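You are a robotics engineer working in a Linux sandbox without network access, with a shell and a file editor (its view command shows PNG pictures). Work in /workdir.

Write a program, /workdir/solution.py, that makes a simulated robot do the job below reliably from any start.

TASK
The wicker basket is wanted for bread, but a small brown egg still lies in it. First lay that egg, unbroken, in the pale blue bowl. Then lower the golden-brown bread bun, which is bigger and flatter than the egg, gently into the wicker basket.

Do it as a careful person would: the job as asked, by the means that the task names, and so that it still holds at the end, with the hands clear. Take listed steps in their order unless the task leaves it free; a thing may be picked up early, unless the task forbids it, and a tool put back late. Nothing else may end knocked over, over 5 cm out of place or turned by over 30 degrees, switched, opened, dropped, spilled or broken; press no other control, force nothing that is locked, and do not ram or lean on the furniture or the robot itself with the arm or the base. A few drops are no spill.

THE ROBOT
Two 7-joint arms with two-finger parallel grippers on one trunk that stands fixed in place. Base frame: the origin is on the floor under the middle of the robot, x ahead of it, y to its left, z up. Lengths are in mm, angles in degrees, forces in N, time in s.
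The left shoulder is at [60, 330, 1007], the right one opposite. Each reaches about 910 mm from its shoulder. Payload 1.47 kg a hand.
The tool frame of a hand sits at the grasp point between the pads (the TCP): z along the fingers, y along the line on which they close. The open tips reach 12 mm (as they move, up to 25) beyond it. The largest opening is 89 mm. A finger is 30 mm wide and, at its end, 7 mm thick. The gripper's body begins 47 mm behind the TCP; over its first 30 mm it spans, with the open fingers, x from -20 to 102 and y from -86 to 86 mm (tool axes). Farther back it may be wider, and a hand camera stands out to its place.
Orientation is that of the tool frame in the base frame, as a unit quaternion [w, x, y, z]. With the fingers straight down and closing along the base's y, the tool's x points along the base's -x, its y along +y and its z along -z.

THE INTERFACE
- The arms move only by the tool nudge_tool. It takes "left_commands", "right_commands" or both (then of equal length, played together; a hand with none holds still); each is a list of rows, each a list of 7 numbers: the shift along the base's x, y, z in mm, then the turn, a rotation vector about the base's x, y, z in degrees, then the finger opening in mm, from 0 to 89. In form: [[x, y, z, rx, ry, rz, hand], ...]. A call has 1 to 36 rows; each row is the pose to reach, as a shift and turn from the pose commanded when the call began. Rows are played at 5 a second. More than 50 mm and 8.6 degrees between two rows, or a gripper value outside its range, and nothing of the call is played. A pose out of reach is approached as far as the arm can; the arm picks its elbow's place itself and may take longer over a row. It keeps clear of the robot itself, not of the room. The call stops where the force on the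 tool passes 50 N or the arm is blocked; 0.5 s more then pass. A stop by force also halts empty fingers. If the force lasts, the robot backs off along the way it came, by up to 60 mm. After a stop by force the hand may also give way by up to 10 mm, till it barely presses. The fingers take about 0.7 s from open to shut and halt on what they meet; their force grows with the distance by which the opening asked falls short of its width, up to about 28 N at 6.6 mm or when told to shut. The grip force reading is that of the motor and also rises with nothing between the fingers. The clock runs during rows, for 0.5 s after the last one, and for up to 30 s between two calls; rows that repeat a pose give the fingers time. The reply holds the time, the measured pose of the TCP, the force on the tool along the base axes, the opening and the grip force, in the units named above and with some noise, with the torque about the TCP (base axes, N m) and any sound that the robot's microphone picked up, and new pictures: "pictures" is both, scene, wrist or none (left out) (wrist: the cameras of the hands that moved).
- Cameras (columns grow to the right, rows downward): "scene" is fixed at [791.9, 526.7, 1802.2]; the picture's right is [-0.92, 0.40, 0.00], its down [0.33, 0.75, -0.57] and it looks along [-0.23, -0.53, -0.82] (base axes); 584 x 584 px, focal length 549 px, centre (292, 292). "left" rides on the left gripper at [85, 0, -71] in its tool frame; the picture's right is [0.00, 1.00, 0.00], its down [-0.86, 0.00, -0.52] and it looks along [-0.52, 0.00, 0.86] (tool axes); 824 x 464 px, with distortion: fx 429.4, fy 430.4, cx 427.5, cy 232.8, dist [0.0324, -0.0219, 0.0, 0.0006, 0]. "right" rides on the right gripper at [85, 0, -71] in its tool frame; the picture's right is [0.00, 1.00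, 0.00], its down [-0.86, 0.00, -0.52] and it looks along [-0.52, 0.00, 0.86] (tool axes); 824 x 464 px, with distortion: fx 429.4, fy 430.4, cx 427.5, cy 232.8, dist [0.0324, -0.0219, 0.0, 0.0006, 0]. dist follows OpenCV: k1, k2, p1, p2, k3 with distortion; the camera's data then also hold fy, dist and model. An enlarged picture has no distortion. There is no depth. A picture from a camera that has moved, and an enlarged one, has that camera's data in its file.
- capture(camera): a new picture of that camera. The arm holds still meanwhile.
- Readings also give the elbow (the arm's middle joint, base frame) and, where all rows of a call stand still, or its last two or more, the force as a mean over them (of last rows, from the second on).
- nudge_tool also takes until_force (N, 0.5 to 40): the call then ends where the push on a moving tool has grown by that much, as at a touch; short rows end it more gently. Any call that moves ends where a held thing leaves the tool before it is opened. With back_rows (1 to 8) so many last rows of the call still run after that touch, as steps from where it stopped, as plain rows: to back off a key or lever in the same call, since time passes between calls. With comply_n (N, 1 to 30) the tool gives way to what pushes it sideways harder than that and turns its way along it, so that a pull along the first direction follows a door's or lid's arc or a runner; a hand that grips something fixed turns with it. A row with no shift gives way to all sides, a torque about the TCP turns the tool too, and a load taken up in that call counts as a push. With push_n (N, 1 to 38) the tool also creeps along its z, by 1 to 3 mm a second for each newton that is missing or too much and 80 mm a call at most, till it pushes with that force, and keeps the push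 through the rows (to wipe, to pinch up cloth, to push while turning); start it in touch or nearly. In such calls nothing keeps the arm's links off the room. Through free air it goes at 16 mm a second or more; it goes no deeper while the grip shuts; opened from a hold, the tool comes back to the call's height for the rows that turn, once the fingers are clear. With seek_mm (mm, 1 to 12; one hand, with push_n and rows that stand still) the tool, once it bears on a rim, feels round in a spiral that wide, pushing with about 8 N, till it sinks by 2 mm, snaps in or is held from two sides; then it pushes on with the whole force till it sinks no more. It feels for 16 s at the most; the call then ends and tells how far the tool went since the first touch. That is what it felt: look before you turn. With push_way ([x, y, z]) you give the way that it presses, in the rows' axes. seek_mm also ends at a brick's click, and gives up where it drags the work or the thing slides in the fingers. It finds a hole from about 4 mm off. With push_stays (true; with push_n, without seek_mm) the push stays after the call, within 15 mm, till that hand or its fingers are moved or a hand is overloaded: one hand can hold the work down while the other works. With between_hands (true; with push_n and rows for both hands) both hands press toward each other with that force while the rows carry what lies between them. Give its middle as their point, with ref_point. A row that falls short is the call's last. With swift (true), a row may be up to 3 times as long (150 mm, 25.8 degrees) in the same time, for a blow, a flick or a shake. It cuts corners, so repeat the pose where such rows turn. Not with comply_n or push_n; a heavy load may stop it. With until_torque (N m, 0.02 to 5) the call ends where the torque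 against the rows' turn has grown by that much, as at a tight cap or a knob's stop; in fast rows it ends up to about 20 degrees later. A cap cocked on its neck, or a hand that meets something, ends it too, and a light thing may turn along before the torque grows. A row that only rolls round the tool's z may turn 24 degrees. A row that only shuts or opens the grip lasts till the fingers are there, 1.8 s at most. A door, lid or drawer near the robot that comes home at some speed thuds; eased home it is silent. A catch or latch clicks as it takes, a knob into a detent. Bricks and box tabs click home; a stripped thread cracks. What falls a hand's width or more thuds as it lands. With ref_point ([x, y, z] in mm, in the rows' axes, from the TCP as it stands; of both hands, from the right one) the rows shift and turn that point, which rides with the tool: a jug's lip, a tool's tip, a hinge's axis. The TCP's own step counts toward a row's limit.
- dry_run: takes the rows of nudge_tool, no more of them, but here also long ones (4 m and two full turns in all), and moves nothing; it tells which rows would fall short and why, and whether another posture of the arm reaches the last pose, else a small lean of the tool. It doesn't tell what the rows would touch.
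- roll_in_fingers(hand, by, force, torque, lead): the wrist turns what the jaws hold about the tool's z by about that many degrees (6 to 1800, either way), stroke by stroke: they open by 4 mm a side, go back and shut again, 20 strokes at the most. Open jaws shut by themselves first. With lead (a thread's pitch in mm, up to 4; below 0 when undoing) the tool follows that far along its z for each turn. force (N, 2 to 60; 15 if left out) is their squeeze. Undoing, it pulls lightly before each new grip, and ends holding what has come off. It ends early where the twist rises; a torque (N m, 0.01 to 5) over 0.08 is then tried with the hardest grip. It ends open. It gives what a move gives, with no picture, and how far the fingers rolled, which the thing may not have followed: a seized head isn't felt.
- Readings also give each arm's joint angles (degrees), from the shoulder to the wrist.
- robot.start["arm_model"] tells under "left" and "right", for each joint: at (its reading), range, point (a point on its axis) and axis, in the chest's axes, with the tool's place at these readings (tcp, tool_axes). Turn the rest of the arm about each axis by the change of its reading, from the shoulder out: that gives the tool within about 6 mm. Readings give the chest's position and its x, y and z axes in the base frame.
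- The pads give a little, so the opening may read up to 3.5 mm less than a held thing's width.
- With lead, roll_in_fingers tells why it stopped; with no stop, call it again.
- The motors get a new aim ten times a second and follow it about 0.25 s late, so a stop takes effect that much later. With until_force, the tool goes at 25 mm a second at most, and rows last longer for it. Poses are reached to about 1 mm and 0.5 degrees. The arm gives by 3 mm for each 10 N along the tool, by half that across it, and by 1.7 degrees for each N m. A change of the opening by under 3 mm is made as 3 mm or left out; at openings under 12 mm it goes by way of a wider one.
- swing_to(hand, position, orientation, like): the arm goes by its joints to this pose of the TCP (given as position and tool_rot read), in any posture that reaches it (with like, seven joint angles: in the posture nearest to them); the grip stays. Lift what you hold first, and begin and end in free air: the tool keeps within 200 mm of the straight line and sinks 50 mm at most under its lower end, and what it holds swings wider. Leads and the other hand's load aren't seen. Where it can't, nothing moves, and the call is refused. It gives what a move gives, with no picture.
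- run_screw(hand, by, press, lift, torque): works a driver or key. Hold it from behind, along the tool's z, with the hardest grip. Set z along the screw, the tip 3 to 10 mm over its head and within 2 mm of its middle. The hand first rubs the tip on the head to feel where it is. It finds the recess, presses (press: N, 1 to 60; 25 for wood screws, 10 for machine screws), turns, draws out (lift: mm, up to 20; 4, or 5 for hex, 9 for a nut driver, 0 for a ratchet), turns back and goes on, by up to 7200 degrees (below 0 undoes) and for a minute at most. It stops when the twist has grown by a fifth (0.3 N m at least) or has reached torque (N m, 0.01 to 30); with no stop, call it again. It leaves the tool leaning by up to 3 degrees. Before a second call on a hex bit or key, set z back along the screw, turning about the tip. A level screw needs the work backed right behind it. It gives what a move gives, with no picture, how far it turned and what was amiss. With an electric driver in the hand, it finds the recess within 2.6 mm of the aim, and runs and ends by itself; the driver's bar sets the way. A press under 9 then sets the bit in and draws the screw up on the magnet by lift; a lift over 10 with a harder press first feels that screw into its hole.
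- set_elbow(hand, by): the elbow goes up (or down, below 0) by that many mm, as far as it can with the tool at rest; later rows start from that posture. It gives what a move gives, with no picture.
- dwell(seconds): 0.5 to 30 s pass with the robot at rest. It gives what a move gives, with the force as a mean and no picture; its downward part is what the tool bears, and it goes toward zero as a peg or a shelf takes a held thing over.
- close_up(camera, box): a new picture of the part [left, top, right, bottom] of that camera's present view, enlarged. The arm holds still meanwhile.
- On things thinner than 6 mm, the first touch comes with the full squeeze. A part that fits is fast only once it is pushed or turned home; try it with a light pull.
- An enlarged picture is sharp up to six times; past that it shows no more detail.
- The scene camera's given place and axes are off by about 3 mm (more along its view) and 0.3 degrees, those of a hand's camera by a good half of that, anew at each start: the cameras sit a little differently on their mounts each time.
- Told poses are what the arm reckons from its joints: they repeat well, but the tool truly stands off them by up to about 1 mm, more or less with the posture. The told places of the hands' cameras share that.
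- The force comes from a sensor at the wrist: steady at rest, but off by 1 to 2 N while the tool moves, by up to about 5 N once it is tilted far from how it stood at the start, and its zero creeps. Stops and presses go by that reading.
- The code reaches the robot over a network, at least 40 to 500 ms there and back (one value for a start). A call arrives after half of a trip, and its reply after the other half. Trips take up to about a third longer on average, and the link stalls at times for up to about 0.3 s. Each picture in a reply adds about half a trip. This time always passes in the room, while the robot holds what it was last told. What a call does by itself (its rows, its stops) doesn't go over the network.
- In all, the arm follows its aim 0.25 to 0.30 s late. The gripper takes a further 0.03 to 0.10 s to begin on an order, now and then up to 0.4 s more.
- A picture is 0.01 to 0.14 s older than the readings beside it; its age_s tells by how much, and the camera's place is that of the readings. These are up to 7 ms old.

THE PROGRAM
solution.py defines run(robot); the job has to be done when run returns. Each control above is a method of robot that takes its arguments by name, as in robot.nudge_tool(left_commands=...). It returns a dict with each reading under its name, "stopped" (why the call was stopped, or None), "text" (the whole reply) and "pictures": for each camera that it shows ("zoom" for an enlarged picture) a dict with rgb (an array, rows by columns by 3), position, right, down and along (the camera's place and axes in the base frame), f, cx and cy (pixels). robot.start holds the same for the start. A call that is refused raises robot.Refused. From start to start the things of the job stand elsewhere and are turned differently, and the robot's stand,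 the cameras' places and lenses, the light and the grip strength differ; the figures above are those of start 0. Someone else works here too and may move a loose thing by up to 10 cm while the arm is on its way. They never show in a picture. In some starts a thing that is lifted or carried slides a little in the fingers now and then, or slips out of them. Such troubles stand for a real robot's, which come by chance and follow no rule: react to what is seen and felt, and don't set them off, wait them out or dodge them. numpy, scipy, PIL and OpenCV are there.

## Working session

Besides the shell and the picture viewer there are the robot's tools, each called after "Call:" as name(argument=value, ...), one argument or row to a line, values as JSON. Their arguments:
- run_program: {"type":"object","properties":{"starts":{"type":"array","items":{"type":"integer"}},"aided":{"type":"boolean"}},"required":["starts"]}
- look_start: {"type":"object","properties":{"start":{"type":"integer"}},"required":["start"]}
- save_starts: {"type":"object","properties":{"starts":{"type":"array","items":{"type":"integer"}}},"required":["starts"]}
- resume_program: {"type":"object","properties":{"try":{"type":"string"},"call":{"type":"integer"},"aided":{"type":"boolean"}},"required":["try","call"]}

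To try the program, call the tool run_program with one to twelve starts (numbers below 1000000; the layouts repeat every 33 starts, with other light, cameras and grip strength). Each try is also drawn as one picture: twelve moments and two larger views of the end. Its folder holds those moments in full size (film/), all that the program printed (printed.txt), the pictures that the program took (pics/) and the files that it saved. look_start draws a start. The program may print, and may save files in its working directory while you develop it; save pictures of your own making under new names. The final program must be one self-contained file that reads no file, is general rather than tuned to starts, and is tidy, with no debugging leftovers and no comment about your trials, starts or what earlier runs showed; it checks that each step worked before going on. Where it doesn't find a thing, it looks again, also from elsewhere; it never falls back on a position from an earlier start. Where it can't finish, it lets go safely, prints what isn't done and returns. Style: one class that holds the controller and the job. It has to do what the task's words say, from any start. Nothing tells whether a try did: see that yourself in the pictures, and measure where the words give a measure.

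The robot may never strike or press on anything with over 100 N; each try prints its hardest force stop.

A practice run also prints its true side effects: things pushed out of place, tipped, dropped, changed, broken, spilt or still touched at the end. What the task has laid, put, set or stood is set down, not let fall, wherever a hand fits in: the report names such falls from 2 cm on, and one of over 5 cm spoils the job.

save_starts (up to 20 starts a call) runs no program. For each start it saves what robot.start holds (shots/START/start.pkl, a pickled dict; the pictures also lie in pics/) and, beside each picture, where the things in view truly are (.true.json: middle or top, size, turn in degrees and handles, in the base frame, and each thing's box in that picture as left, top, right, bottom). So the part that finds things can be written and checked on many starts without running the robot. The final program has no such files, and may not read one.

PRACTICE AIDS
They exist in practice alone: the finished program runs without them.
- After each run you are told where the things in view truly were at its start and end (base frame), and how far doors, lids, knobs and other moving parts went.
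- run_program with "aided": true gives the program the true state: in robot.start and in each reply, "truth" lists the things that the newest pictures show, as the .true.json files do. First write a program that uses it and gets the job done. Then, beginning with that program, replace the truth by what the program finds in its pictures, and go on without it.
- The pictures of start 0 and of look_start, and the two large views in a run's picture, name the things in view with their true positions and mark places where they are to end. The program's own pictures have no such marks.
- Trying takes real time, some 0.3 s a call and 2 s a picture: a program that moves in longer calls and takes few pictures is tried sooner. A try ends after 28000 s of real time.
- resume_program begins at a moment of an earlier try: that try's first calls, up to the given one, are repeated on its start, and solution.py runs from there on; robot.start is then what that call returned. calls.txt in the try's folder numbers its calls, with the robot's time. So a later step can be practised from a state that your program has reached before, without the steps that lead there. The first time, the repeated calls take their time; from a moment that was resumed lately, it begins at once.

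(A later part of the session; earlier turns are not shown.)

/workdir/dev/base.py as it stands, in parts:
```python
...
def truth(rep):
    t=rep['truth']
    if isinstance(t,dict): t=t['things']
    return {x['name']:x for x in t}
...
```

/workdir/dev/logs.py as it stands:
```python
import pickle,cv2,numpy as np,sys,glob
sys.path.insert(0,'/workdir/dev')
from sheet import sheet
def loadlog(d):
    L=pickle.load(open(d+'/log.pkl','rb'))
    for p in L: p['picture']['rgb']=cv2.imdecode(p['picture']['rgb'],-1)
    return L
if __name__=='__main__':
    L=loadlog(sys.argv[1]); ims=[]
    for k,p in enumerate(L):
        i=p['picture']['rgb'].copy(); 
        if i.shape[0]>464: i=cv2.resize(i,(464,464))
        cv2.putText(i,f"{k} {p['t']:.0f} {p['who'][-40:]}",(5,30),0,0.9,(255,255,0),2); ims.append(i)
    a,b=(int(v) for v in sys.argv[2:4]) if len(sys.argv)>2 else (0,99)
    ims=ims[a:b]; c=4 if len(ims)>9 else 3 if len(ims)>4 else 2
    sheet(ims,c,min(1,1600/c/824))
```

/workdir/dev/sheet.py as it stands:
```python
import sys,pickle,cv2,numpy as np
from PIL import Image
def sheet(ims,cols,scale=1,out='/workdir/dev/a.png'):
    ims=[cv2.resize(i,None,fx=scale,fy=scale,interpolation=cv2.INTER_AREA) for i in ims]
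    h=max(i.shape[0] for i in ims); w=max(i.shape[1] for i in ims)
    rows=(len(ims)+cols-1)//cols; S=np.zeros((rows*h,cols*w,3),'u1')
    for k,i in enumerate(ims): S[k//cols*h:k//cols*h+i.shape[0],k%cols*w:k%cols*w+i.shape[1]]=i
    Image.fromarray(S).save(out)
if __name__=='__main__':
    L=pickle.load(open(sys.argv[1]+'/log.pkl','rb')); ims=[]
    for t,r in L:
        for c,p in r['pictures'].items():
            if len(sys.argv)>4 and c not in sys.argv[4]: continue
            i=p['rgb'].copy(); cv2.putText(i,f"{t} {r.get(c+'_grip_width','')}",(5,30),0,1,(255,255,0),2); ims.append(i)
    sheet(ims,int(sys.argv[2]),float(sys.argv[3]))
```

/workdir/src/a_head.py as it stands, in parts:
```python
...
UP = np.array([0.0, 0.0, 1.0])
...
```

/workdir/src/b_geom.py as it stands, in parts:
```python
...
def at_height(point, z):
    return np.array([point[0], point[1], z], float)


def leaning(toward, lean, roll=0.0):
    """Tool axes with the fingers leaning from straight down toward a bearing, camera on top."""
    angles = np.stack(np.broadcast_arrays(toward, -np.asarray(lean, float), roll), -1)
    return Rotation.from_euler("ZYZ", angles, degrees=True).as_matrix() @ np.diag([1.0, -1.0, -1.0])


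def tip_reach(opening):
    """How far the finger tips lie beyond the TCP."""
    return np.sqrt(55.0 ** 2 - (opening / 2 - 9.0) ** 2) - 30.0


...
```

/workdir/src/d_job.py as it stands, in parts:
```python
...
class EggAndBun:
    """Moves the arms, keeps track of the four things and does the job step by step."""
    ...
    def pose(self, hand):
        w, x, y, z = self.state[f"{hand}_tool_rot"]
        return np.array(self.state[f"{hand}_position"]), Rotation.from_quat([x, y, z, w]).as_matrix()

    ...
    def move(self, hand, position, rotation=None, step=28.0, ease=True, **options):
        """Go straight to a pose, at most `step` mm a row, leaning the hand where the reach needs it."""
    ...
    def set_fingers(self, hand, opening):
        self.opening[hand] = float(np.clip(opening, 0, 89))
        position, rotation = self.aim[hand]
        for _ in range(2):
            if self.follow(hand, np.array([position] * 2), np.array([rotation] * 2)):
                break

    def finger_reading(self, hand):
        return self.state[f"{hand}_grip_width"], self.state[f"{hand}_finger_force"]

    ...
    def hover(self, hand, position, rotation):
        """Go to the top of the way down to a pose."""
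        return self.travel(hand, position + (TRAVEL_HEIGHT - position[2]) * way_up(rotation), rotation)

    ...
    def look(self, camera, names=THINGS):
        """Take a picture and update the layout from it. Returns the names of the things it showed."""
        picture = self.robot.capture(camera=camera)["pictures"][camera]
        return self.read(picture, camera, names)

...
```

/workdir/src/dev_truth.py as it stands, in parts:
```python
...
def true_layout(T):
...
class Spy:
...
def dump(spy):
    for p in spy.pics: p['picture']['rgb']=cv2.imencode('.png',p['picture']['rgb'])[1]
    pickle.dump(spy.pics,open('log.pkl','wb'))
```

View /workdir/dev/a.png

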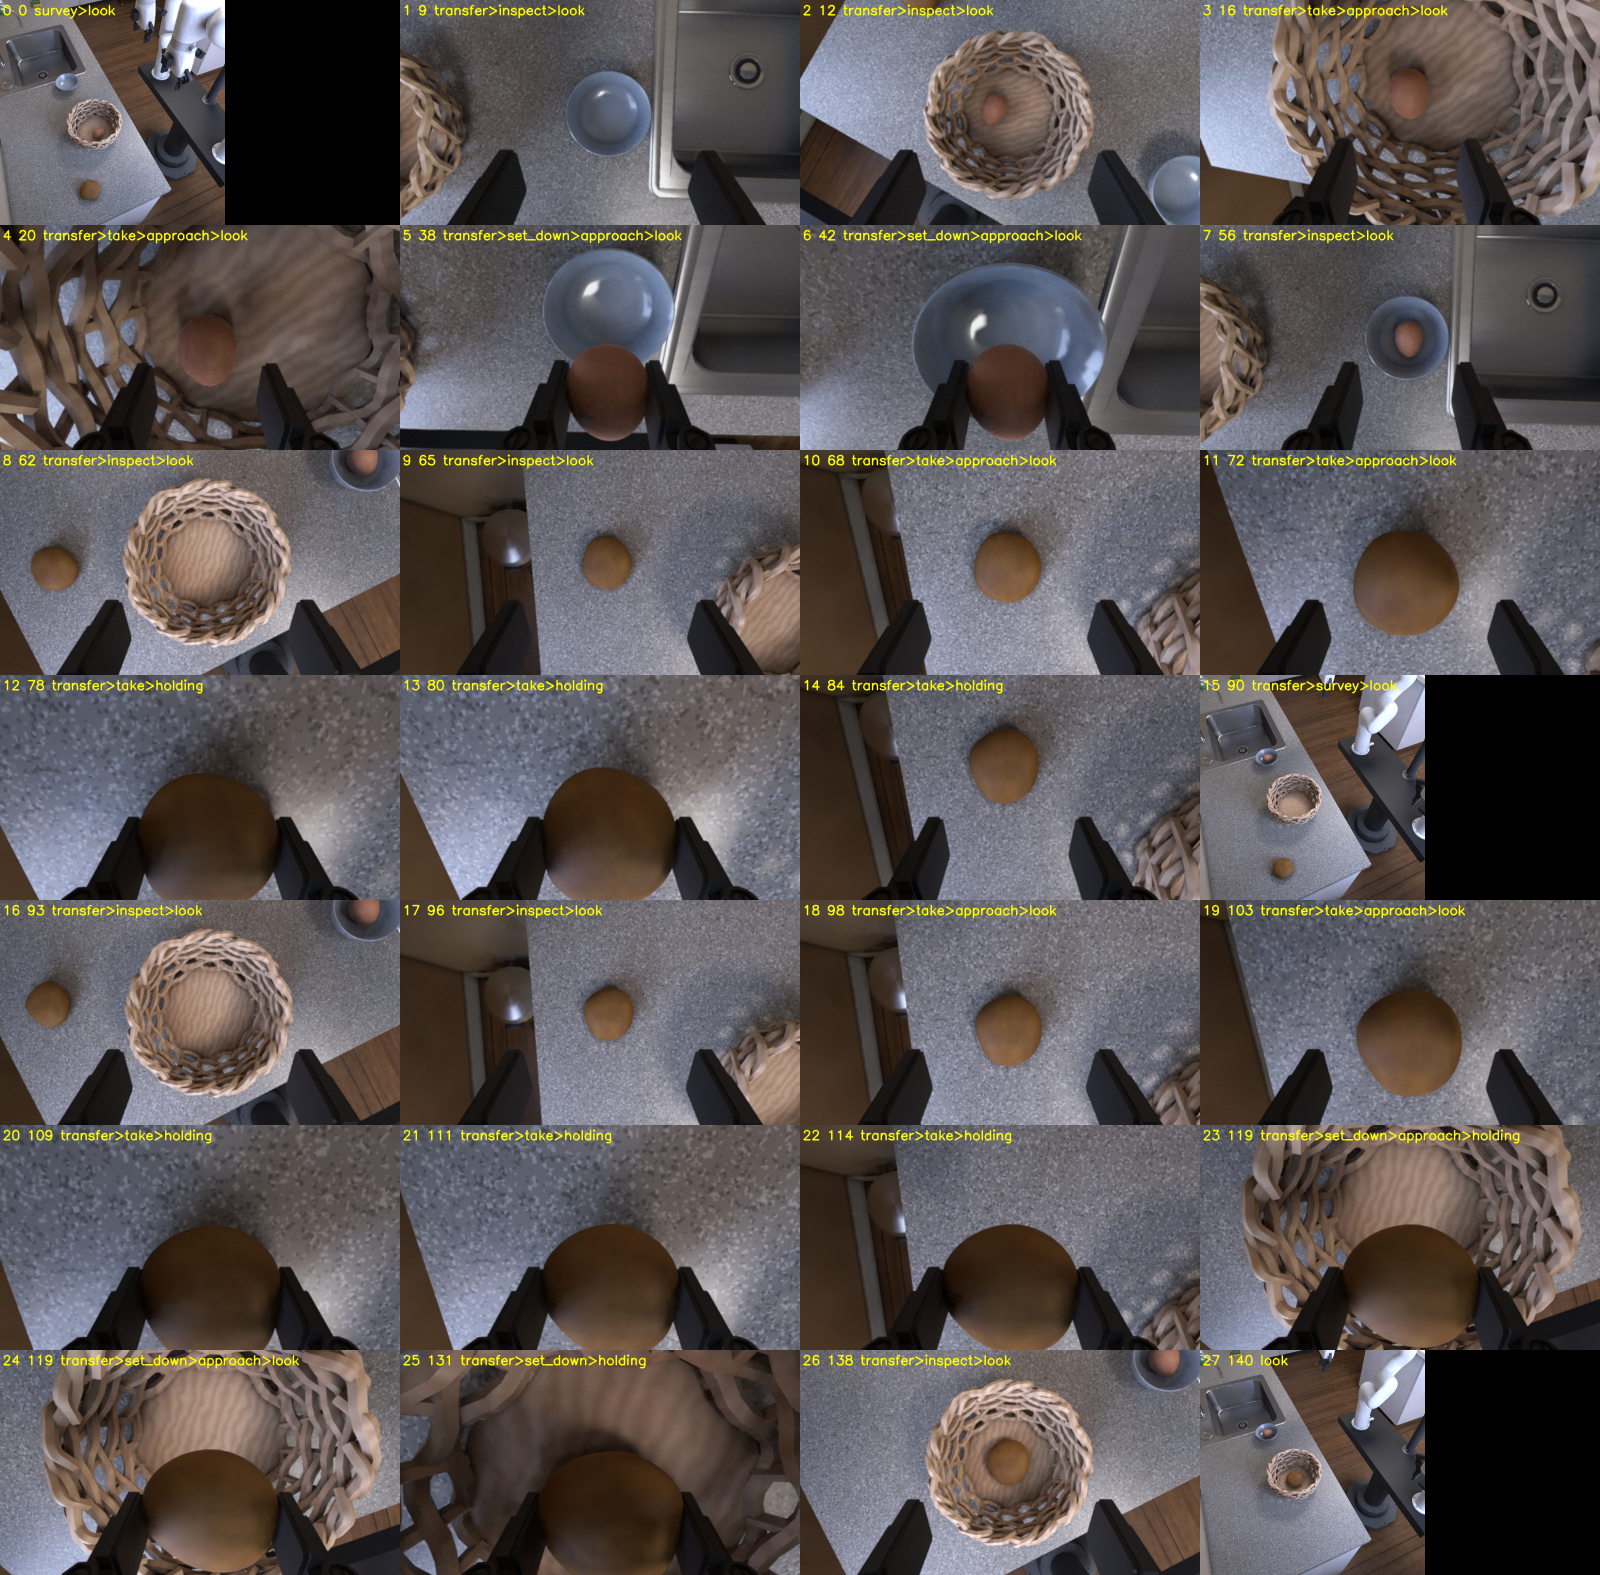

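```bash
cd /workdir; python - <<'E'
import sys; sys.path.insert(0,'dev')
from logs import *
for d in ('runs/011_start0','runs/011_start7'):
  L=loadlog(d); ims=[]
  for k,p in enumerate(L):
    if 'bun' in p['truth']:
        b=p['truth']['bun']['raw']; c=np.array(b['corners']); 
        print(k,p['who'][-25:],b['centre'],b['top_z'],np.linalg.norm(c[0]-c[2]).round(1),np.linalg.norm(c[1]-c[3]).round(1),np.linalg.norm(c-np.roll(c,1,0),axis=1).round(1),c[:,2], round(np.degrees(np.arctan2(*(c[0]-c[2])[1::-1]))))
L=loadlog('runs/011_start0')
for k,(cx,cy,r) in zip((10,14,18,11,19),[(427,240,90),(420,187,95),(427,262,90),(425,272,130),(432,292,130)]):
    i=L[k]['picture']['rgb']
    ims.append(cv2.resize(i[max(cy-r,0):cy+r,cx-r:cx+r],(300,300),interpolation=cv2.INTER_CUBIC))
sheet(ims,5,1,'dev/b.png')
E
```

```text
0 survey>look [788.0, 275.0, 928.0] 948.0 78.5 83.2 [57.3 56.8 58.2 56.4] [929. 928. 927. 927.] -71
1 transfer>inspect>look [788.0, 275.0, 928.0] 948.0 78.5 83.2 [57.3 56.8 58.2 56.4] [929. 928. 927. 927.] -71
2 transfer>inspect>look [788.0, 275.0, 928.0] 948.0 78.5 83.2 [57.3 56.8 58.2 56.4] [929. 928. 927. 927.] -71
3 ansfer>take>approach>look [788.0, 275.0, 928.0] 948.0 78.5 83.2 [57.3 56.8 58.2 56.4] [929. 928. 927. 927.] -71
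4 ansfer>take>approach>look [788.0, 275.0, 928.0] 948.0 78.5 83.2 [57.3 56.8 58.2 56.4] [929. 928. 927. 927.] -71
5 er>set_down>approach>look [788.0, 275.0, 928.0] 948.0 78.5 83.2 [57.3 56.8 58.2 56.4] [929. 928. 927. 927.] -71
6 er>set_down>approach>look [788.0, 275.0, 928.0] 948.0 78.5 83.2 [57.3 56.8 58.2 56.4] [929. 928. 927. 927.] -71
7 transfer>inspect>look [788.0, 275.0, 928.0] 948.0 78.5 83.2 [57.3 56.8 58.2 56.4] [929. 928. 927. 927.] -71
8 transfer>inspect>look [788.0, 275.0, 928.0] 948.0 78.5 83.2 [57.3 56.8 58.2 56.4] [929. 928. 927. 927.] -71
9 transfer>inspect>look [788.0, 275.0, 928.0] 948.0 78.5 83.2 [57.3 56.8 58.2 56.4] [929. 928. 927. 927.] -71
10 ansfer>take>approach>look [788.0, 275.0, 928.0] 948.0 78.5 83.2 [57.3 56.8 58.2 56.4] [929. 928. 927. 927.] -71
11 ansfer>take>approach>look [788.0, 275.0, 928.0] 948.0 78.5 83.2 [57.3 56.8 58.2 56.4] [929. 928. 927. 927.] -71
12 transfer>take>holding [788.0, 274.0, 927.0] 948.0 78.8 82.4 [58.3 52.2 62.7 54.5] [925. 927. 926. 924.] -50
13 transfer>take>holding [788.0, 274.0, 937.0] 957.0 79.1 82.9 [58.5 48.2 66.6 55.5] [932. 935. 939. 938.] -50
14 transfer>take>holding [817.0, 275.0, 928.0] 948.0 78.8 83.8 [57.3 57.8 53.3 61.7] [929. 928. 930. 928.] -114
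15 transfer>survey>look [817.0, 275.0, 928.0] 948.0 78.8 82.9 [56.8 57.8 53.3 60.8] [929. 928. 930. 928.] -114
16 transfer>inspect>look [817.0, 275.0, 928.0] 948.0 78.8 82.9 [56.8 57.8 53.3 60.8] [929. 928. 930. 928.] -114
17 transfer>inspect>look [817.0, 275.0, 928.0] 948.0 78.8 82.9 [56.8 57.8 53.3 60.8] [929. 928. 930. 928.] -114
18 ansfer>take>approach>look [817.0, 275.0, 928.0] 948.0 78.8 82.9 [56.8 57.8 53.3 60.8] [929. 928. 930. 928.] -114
19 ansfer>take>approach>look [817.0, 275.0, 928.0] 948.0 78.8 82.9 [56.8 57.8 53.3 60.8] [929. 928. 930. 928.] -114
20 transfer>take>holding [817.0, 275.0, 928.0] 948.0 81.6 79.0 [58.6 60.2 58.1 50.8] [931. 926. 924. 933.] -45
21 transfer>take>holding [817.0, 275.0, 938.0] 957.0 81.6 79.5 [63.2 52.4 61.3 50.1] [942. 936. 930. 940.] -42
22 transfer>take>holding [820.0, 275.0, 1053.0] 1075.0 81.4 78.9 [62.7 51.5 65.8 44.7] [1064. 1057. 1042. 1050.] -38
23 set_down>approach>holding [668.0, 20.0, 1052.0] 1072.0 81.5 79.1 [62.3 52.4 61.4 50.4] [1058. 1051. 1043. 1054.] -66
24 er>set_down>approach>look [668.0, 20.0, 1052.0] 1072.0 81.5 79.1 [62.3 52.4 61.4 50.4] [1058. 1051. 1043. 1054.] -66
25 transfer>set_down>holding [669.0, 20.0, 933.0] 953.0 81.7 79.8 [63.6 57.6 57.8 50. ] [934. 932. 927. 936.] -65
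26 transfer>inspect>look [670.0, 19.0, 934.0] 954.0 78.5 84.2 [57.1 58.  57.1 58. ] [934. 934. 933. 933.] -134
27 look [670.0, 19.0, 934.0] 954.0 78.5 84.2 [57.1 58.  57.1 58. ] [934. 934. 933. 933.] -134
0 survey>look [631.0, 117.0, 928.0] 948.0 83.0 79.2 [56.7 55.3 54.6 63. ] [927. 926. 929. 927.] -90
1 transfer>inspect>look [631.0, 117.0, 928.0] 948.0 83.0 79.2 [56.7 55.3 54.6 63. ] [927. 926. 929. 927.] -90
2 transfer>inspect>look [631.0, 117.0, 928.0] 948.0 83.0 79.2 [56.7 55.3 54.6 63. ] [927. 926. 929. 927.] -90
3 ransfer>slide_basket>look [631.0, 117.0, 928.0] 948.0 83.0 79.2 [56.7 55.3 54.6 63. ] [927. 926. 929. 927.] -90
4 transfer>inspect>look [631.0, 117.0, 928.0] 948.0 83.0 79.2 [56.7 55.3 54.6 63. ] [927. 926. 929. 927.] -90
5 transfer>inspect>look [631.0, 117.0, 928.0] 948.0 83.0 79.2 [56.7 55.3 54.6 63. ] [927. 926. 929. 927.] -90
6 ransfer>slide_basket>look [631.0, 117.0, 928.0] 948.0 83.0 79.2 [56.7 55.3 54.6 63. ] [927. 926. 929. 927.] -90
7 transfer>inspect>look [631.0, 117.0, 928.0] 948.0 83.0 79.2 [56.7 55.3 54.6 63. ] [927. 926. 929. 927.] -90
8 transfer>inspect>look [631.0, 117.0, 928.0] 948.0 83.0 79.2 [56.7 55.3 54.6 63. ] [927. 926. 929. 927.] -90
9 ransfer>slide_basket>look [631.0, 117.0, 928.0] 948.0 83.0 79.2 [56.7 55.3 54.6 63. ] [927. 926. 929. 927.] -90
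10 transfer>inspect>look [631.0, 117.0, 928.0] 948.0 83.0 79.2 [56.7 55.3 54.6 63. ] [927. 926. 929. 927.] -90
11 transfer>inspect>look [631.0, 117.0, 928.0] 948.0 83.0 79.2 [56.7 55.3 54.6 63. ] [927. 926. 929. 927.] -90
12 ransfer>slide_basket>look [631.0, 117.0, 928.0] 948.0 83.0 79.2 [56.7 55.3 54.6 63. ] [927. 926. 929. 927.] -90
13 transfer>inspect>look [631.0, 117.0, 928.0] 948.0 83.0 79.2 [56.7 55.3 54.6 63. ] [927. 926. 929. 927.] -90
14 transfer>inspect>look [631.0, 117.0, 928.0] 948.0 83.0 79.2 [56.7 55.3 54.6 63. ] [927. 926. 929. 927.] -90
15 ransfer>slide_basket>look [631.0, 117.0, 928.0] 948.0 83.0 79.2 [56.7 55.3 54.6 63. ] [927. 926. 929. 927.] -90
16 transfer>inspect>look [631.0, 117.0, 928.0] 948.0 83.0 79.2 [56.7 55.3 54.6 63. ] [927. 926. 929. 927.] -90
17 transfer>inspect>look [631.0, 117.0, 928.0] 948.0 83.0 79.2 [56.7 55.3 54.6 63. ] [927. 926. 929. 927.] -90
18 ansfer>take>approach>look [631.0, 117.0, 928.0] 948.0 83.0 79.2 [56.7 55.3 54.6 63. ] [927. 926. 929. 927.] -90
19 ansfer>take>approach>look [631.0, 117.0, 928.0] 948.0 83.0 79.2 [56.7 55.3 54.6 63. ] [927. 926. 929. 927.] -90
20 er>set_down>approach>look [631.0, 117.0, 928.0] 948.0 83.0 79.2 [56.7 55.3 54.6 63. ] [927. 926. 929. 927.] -90
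21 er>set_down>approach>look [631.0, 117.0, 928.0] 948.0 83.0 79.2 [56.7 55.3 54.6 63. ] [927. 926. 929. 927.] -90
22 transfer>inspect>look [631.0, 117.0, 928.0] 948.0 83.0 79.2 [56.7 55.3 54.6 63. ] [927. 926. 929. 927.] -90
23 transfer>inspect>look [631.0, 117.0, 928.0] 948.0 83.0 79.2 [56.7 55.3 54.6 63. ] [927. 926. 929. 927.] -90
24 transfer>inspect>look [631.0, 117.0, 928.0] 948.0 83.0 79.2 [56.7 55.3 54.6 63. ] [927. 926. 929. 927.] -90
25 ansfer>take>approach>look [631.0, 117.0, 928.0] 948.0 83.0 79.2 [56.7 55.3 54.6 63. ] [927. 926. 929. 927.] -90
26 ansfer>take>approach>look [631.0, 117.0, 928.0] 948.0 83.0 79.2 [56.7 55.3 54.6 63. ] [927. 926. 929. 927.] -90
27 transfer>take>holding [631.0, 117.0, 928.0] 948.0 82.7 79.2 [54.5 59.2 48.3 66.4] [923. 925. 931. 926.] -74
28 transfer>take>holding [631.0, 118.0, 937.0] 957.0 83.3 78.9 [54.9 59.2 48.6 66.2] [936. 933. 938. 939.] -74
29 transfer>take>holding [633.0, 119.0, 1054.0] 1074.0 82.3 79.3 [58.2 58.5 49.3 62.7] [1053. 1054. 1056. 1053.] -74
30 set_down>approach>holding [755.0, -62.0, 1053.0] 1073.0 82.9 78.8 [59.3 58.3 48.5 62.9] [1049. 1052. 1057. 1054.] -121
31 er>set_down>approach>look [755.0, -62.0, 1053.0] 1073.0 82.9 78.8 [59.3 58.3 48.5 62.9] [1049. 1052. 1057. 1054.] -121
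32 transfer>set_down>holding [753.0, -63.0, 933.0] 953.0 83.2 79.3 [59.9 59.1 48.6 62.6] [929. 929. 935. 933.] -121
33 transfer>inspect>look [752.0, -63.0, 934.0] 954.0 83.6 78.7 [57.  57.3 57.  58.2] [933. 935. 934. 932.] -132
34 eturn_basket>inspect>look [752.0, -63.0, 934.0] 954.0 83.6 78.7 [57.  57.3 57.  58.2] [933. 935. 934. 932.] -132
35 _basket>slide_basket>look [752.0, -63.0, 934.0] 954.0 83.6 78.7 [57.  57.3 57.  58.2] [933. 935. 934. 932.] -132
36 look [857.0, 1.0, 934.0] 954.0 78.6 83.6 [58.  57.1 58.  56.2] [935. 934. 932. 933.] -47
```

View /workdir/dev/b.png

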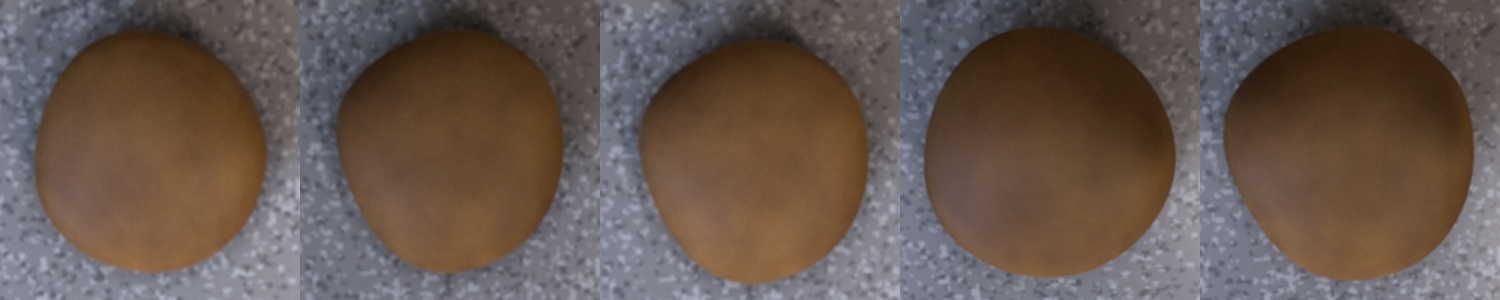

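```bash
cd /workdir; cat runs/011_start0/calls.txt | sed -n 40,58p | cut -c1-150; for r in 007 008 009; do echo $r; grep -n -i "bun" runs/${r}_start0/printed.txt | cut -c1-250 | head -20; done
```

```text
40 78.4 s nudge_tool
41 78.4 s capture
42 80.4 s nudge_tool
43 80.5 s capture
44 83.7 s nudge_tool
45 83.7 s capture
46 85.1 s nudge_tool
47 87.3 s nudge_tool
48 89.5 s swing_to
49 89.6 s capture
50 91.4 s swing_to
51 92.6 s nudge_tool
52 92.6 s capture
53 95.8 s nudge_tool
54 95.9 s capture
55 97.9 s nudge_tool
56 98.0 s capture
57 102.7 s nudge_tool
58 102.8 s capture
007
008
009
```

```bash
cd /workdir; cat > dev/e_bun.py <<'E'

def run(robot):
    global find_things, bun_in_fingers
    spy=Spy(robot)
    find_things=lambda picture,names,layout,hand: {n:spy.truth[n] for n in names if n in spy.seen}
    j=spy.job=EggAndBun(spy)
    def tr():
        t=true_layout(j.state['truth'])['bun']; P,R=j.pose(h); c=np.array(t['raw']['corners'])
        return t['at'], np.round(R.T@(t['at']-P),1), np.linalg.norm(c[0]-c[2]).round(1),np.linalg.norm(c[1]-c[3]).round(1)
    try:
        j.layout=dict(spy.truth); h='left'
        R=leaning(0,0)
        for w,over in [(71,10),(71,15),(68,15),(65,15),(62,15),(58,15),(54,15)]:
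            at=j.layout['bun']['at']
            p=at_height(at,929-over+tip_reach(w))
            j.opening[h]=89
            if j.place[h]!='out': j.hover(h,p,R)
            j.move(h,p+45*UP,R,step=15); j.look(h)
            j.move(h,p,R,step=10)
            j.set_fingers(h,80); j.set_fingers(h,w); j.look(h); print('## w',w,over,'gripped',tr(), j.finger_reading(h))
            j.move(h,p+25*UP,R,step=5); j.look(h); print('## lifted',tr(), j.finger_reading(h))
            j.state=spy.r.dwell(seconds=12); j.look(h); print('## dwelt',tr(), j.finger_reading(h),j.state['left_mean force'])
            j.move(h,p+2*UP,R,step=5); j.set_fingers(h,89); j.move(h,p+45*UP,R,step=15); j.look(h); print('## left',tr())
    finally: dump(spy)
E
cat src/{a_head.py,b_geom.py,d_job.py,dev_truth.py} dev/e_bun.py > solution.py
```

```text
(no output)
```

Call:
run_program(
  starts=[1],
  aided=true,
)

```text
start 1: the program ran to its end; ended at 242 s after 101 calls; force stops 0; side effects: none; picture: runs/012_start1/film.png
truly, at the start (base frame, mm): egg middle [629.0, -50.0, 935.0], turned -94.0 degrees; blue bowl middle [688.0, -326.0, 935.0], turned -89.0 degrees; bun middle [610.0, 174.0, 928.0]; wicker basket middle [637.0, -80.0, 960.0], turned -180.0 degrees
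truly, at the end (base frame, mm): egg middle [629.0, -50.0, 935.0], turned -94.0 degrees; blue bowl middle [688.0, -326.0, 935.0], turned -89.0 degrees; bun middle [609.0, 181.0, 928.0]; wicker basket middle [637.0, -80.0, 960.0], turned -180.0 degrees
, 0.8)
## dwelt (array([609., 179., 947.]), array([ 0.6, -1.2, 12.7]), np.float64(83.2), np.float64(79.2)) (62.0, 1.2) [-0.05, -0.39, -0.71]
171.6 move l [609.0, 177.4, 937.0] F[-0.4, -0.3, 0.6] w62.4 f0.6  
173.3 set_fingers l [609.0, 177.4, 937.0] F[-0.3, -0.3, 0.0] w88.8 f0.1  
175.4 move l [608.3, 177.4, 979.9] F[0.0, -0.6, -0.5] w88.8 f0.1  
## left (array([609., 179., 929.]), array([ 0.7, -1.5, 50.9]), np.float64(78.5), np.float64(83.3))
177.5 move l [608.8, 178.4, 980.6] F[-0.2, -0.3, -0.1] w88.8 f0.2  
180.8 move l [608.4, 178.8, 935.3] F[-0.3, -0.3, 0.2] w88.8 f0.0  
182.6 set_fingers l [608.5, 178.8, 935.5] F[-0.3, -0.4, 0.2] w80.0 f0.0  
184.3 set_fingers l [608.5, 178.7, 935.7] F[-0.4, -0.6, 0.4] w58.4 f1.4  
## w 58 15 gripped (array([609., 179., 928.]), array([ 0.5, -0.3,  7.7]), np.float64(82.8), np.float64(79.2)) (58.4, 1.4)
187.6 move l [608.2, 178.7, 960.2] F[-0.4, -0.7, -0.9] w58.4 f0.7  
## lifted (array([609., 180., 949.]), array([ 0.8, -1.3, 11.2]), np.float64(82.8), np.float64(79.2)) (58.4, 0.7)
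## dwelt (array([609., 180., 946.]), array([ 0.8, -1.3, 14.1]), np.float64(82.2), np.float64(79.2)) (58.4, 1.0) [-0.26, -0.54, -0.65]
204.2 move l [608.8, 178.5, 937.9] F[-0.3, -0.4, 0.7] w58.4 f1.7  
206.1 set_fingers l [608.8, 178.5, 937.9] F[-0.2, -0.5, 0.1] w88.8 f0.1  
208.3 move l [608.5, 178.7, 980.4] F[-0.4, -0.4, -0.5] w88.8 f0.1  
## left (array([609., 180., 929.]), array([ 0.5, -1.2, 51.4]), np.float64(79.2), np.float64(84.0))
210.4 move l [608.7, 179.9, 981.4] F[-0.1, -0.4, -0.3] w88.8 f0.0  
213.6 move l [608.6, 179.7, 935.9] F[-0.1, -0.4, 0.1] w88.8 f0.1  
215.8 set_fingers l [608.6, 179.7, 936.0] F[-0.1, -0.5, 0.1] w80.0 f0.0  
217.7 set_fingers l [608.6, 179.6, 936.2] F[0.0, -0.6, 0.4] w54.8 f2.3  
## w 54 15 gripped (array([609., 180., 928.]), array([ 0.4, -0.4,  8.2]), np.float64(82.9), np.float64(79.2)) (54.8, 2.3)
221.0 move l [608.3, 179.8, 961.5] F[-0.1, -0.7, -0.6] w54.5 f2.4  
## lifted (array([609., 181., 950.]), array([ 0.7, -1.2, 11.5]), np.float64(82.8), np.float64(79.2)) (54.5, 2.4)
## dwelt (array([608., 181., 947.]), array([-0.3, -1.2, 14.3]), np.float64(82.0), np.float64(79.2)) (54.5, 0.8) [-0.15, -0.5, -0.73]
237.7 move l [608.7, 179.7, 938.5] F[-0.2, -0.6, 0.9] w54.5 f1.9  
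239.6 set_fingers l [608.7, 179.7, 938.5] F[-0.2, -0.5, 0.0] w88.4 f0.0  
241.8 move l [608.2, 179.9, 981.1] F[0.0, -0.4, 0.2] w88.4 f0.2  
## left (array([609., 181., 929.]), array([ 0.8, -1. , 52.1]), np.float64(79.3), np.float64(83.9))
```

```bash
cd /workdir; grep '##' runs/012_start1/printed.txt
```

```text
## w 71 10 gripped (array([610., 174., 928.]), array([ 0.5, -0.4,  9.2]), np.float64(83.0), np.float64(79.3)) (71.2, 0.8)
## lifted (array([609., 175., 949.]), array([-0.5, -1.3, 13.7]), np.float64(83.0), np.float64(79.2)) (70.8, 0.2)
## dwelt (array([609., 175., 947.]), array([-0.4, -1.3, 15.6]), np.float64(83.0), np.float64(79.2)) (70.8, 0.2) [-0.07, 0.03, -0.14]
## left (array([609., 175., 929.]), array([-0.4, -1.3, 53.4]), np.float64(84.2), np.float64(78.5))
## w 71 15 gripped (array([609., 175., 929.]), array([ 0.4, -0.5,  3.7]), np.float64(82.8), np.float64(78.5)) (71.2, 0.6)
## lifted (array([609., 176., 949.]), array([ 0.7, -1.3,  8.9]), np.float64(83.5), np.float64(79.2)) (70.8, 0.1)
## dwelt (array([609., 176., 948.]), array([ 0.7, -1.2,  9.7]), np.float64(83.7), np.float64(79.2)) (70.8, 0.7) [-0.03, -0.11, -0.43]
## left (array([609., 176., 929.]), array([ 0.6, -0.8, 48.7]), np.float64(83.5), np.float64(79.2))
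## w 68 15 gripped (array([609., 176., 928.]), array([ 0.5, -0.5,  5.6]), np.float64(83.1), np.float64(79.2)) (68.0, 0.6)
## lifted (array([609., 177., 949.]), array([ 0.5, -1.2,  9.6]), np.float64(83.1), np.float64(79.2)) (68.0, 0.5)
## dwelt (array([609., 177., 948.]), array([ 0.7, -1.2, 10.2]), np.float64(83.1), np.float64(78.5)) (68.0, 0.1) [-0.18, -0.55, -0.52]
## left (array([609., 177., 929.]), array([ 0.5, -1.5, 49.3]), np.float64(83.5), np.float64(78.5))
## w 65 15 gripped (array([609., 177., 928.]), array([ 0.9, -0.3,  6. ]), np.float64(83.3), np.float64(80.0)) (65.2, 0.9)
## lifted (array([608., 178., 949.]), array([-0.1, -1.2, 10.1]), np.float64(83.2), np.float64(79.2)) (65.2, 0.3)
## dwelt (array([608., 178., 948.]), array([-0.1, -1.2, 11. ]), np.float64(83.2), np.float64(79.2)) (65.2, 0.5) [-0.22, -0.44, -0.63]
## left (array([609., 178., 929.]), array([ 0.8, -0.9, 50.3]), np.float64(78.6), np.float64(83.9))
## w 62 15 gripped (array([609., 178., 928.]), array([ 0.3, -0.6,  7.4]), np.float64(82.6), np.float64(79.2)) (62.4, 1.7)
## lifted (array([609., 179., 949.]), array([ 0.6, -1.2, 10.9]), np.float64(83.2), np.float64(79.2)) (62.4, 0.8)
## dwelt (array([609., 179., 947.]), array([ 0.6, -1.2, 12.7]), np.float64(83.2), np.float64(79.2)) (62.0, 1.2) [-0.05, -0.39, -0.71]
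## left (array([609., 179., 929.]), array([ 0.7, -1.5, 50.9]), np.float64(78.5), np.float64(83.3))
## w 58 15 gripped (array([609., 179., 928.]), array([ 0.5, -0.3,  7.7]), np.float64(82.8), np.float64(79.2)) (58.4, 1.4)
## lifted (array([609., 180., 949.]), array([ 0.8, -1.3, 11.2]), np.float64(82.8), np.float64(79.2)) (58.4, 0.7)
## dwelt (array([609., 180., 946.]), array([ 0.8, -1.3, 14.1]), np.float64(82.2), np.float64(79.2)) (58.4, 1.0) [-0.26, -0.54, -0.65]
## left (array([609., 180., 929.]), array([ 0.5, -1.2, 51.4]), np.float64(79.2), np.float64(84.0))
## w 54 15 gripped (array([609., 180., 928.]), array([ 0.4, -0.4,  8.2]), np.float64(82.9), np.float64(79.2)) (54.8, 2.3)
## lifted (array([609., 181., 950.]), array([ 0.7, -1.2, 11.5]), np.float64(82.8), np.float64(79.2)) (54.5, 2.4)
## dwelt (array([608., 181., 947.]), array([-0.3, -1.2, 14.3]), np.float64(82.0), np.float64(79.2)) (54.5, 0.8) [-0.15, -0.5, -0.73]
## left (array([609., 181., 929.]), array([ 0.8, -1. , 52.1]), np.float64(79.3), np.float64(83.9))
```

```bash
cd /workdir; python - <<'E'
import sys; sys.path.insert(0,'dev')
from logs import *
L=loadlog('runs/012_start1'); ims=[]
for k,p in enumerate(L):
    i=p['picture']['rgb'].astype(np.float32)+4
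    if k%5 in (0,4) :
        m=(np.log(i[...,0]/i[...,2])>0.35).astype('u1'); n,lab,st,cen=cv2.connectedComponentsWithStats(m)
        l=lab[270,427]; print(k,st[l],p['hand'][0])
    if k%5==4 or k==0: ims.append(p['picture']['rgb'][120:440,270:590])
for k in range(3,35,5): ims.append(cv2.resize(L[k]['picture']['rgb'][64:464,227:627],(320,320)))
sheet(ims,4,0.9)
E
```

```text
0 [  310   144   228   206 33780] [609.6 173.8 982.6]
4 [  308   144   224   207 33504] [609.4 173.6 982.4]
5 [  306   148   232   212 35298] [608.8 174.6 977.5]
9 [  305   147   232   212 35299] [608.3 175.1 977.7]
10 [  308   145   231   211 35098] [608.  175.9 978.5]
14 [  305   147   230   212 34376] [608.4 175.4 978.3]
15 [  308   145   230   211 34138] [607.9 176.7 979. ]
19 [  307   146   228   211 33943] [608.1 177.  979.3]
20 [  310   147   225   209 33362] [609.  177.5 980.1]
24 [  309   145   224   210 33532] [608.3 177.4 979.9]
25 [  312   145   223   209 33334] [608.8 178.4 980.6]
29 [  312   144   219   210 32986] [608.5 178.7 980.4]
30 [  316   144   217   209 32791] [608.7 179.9 981.4]
34 [  315   144   212   208 32366] [608.2 179.9 981.1]
```

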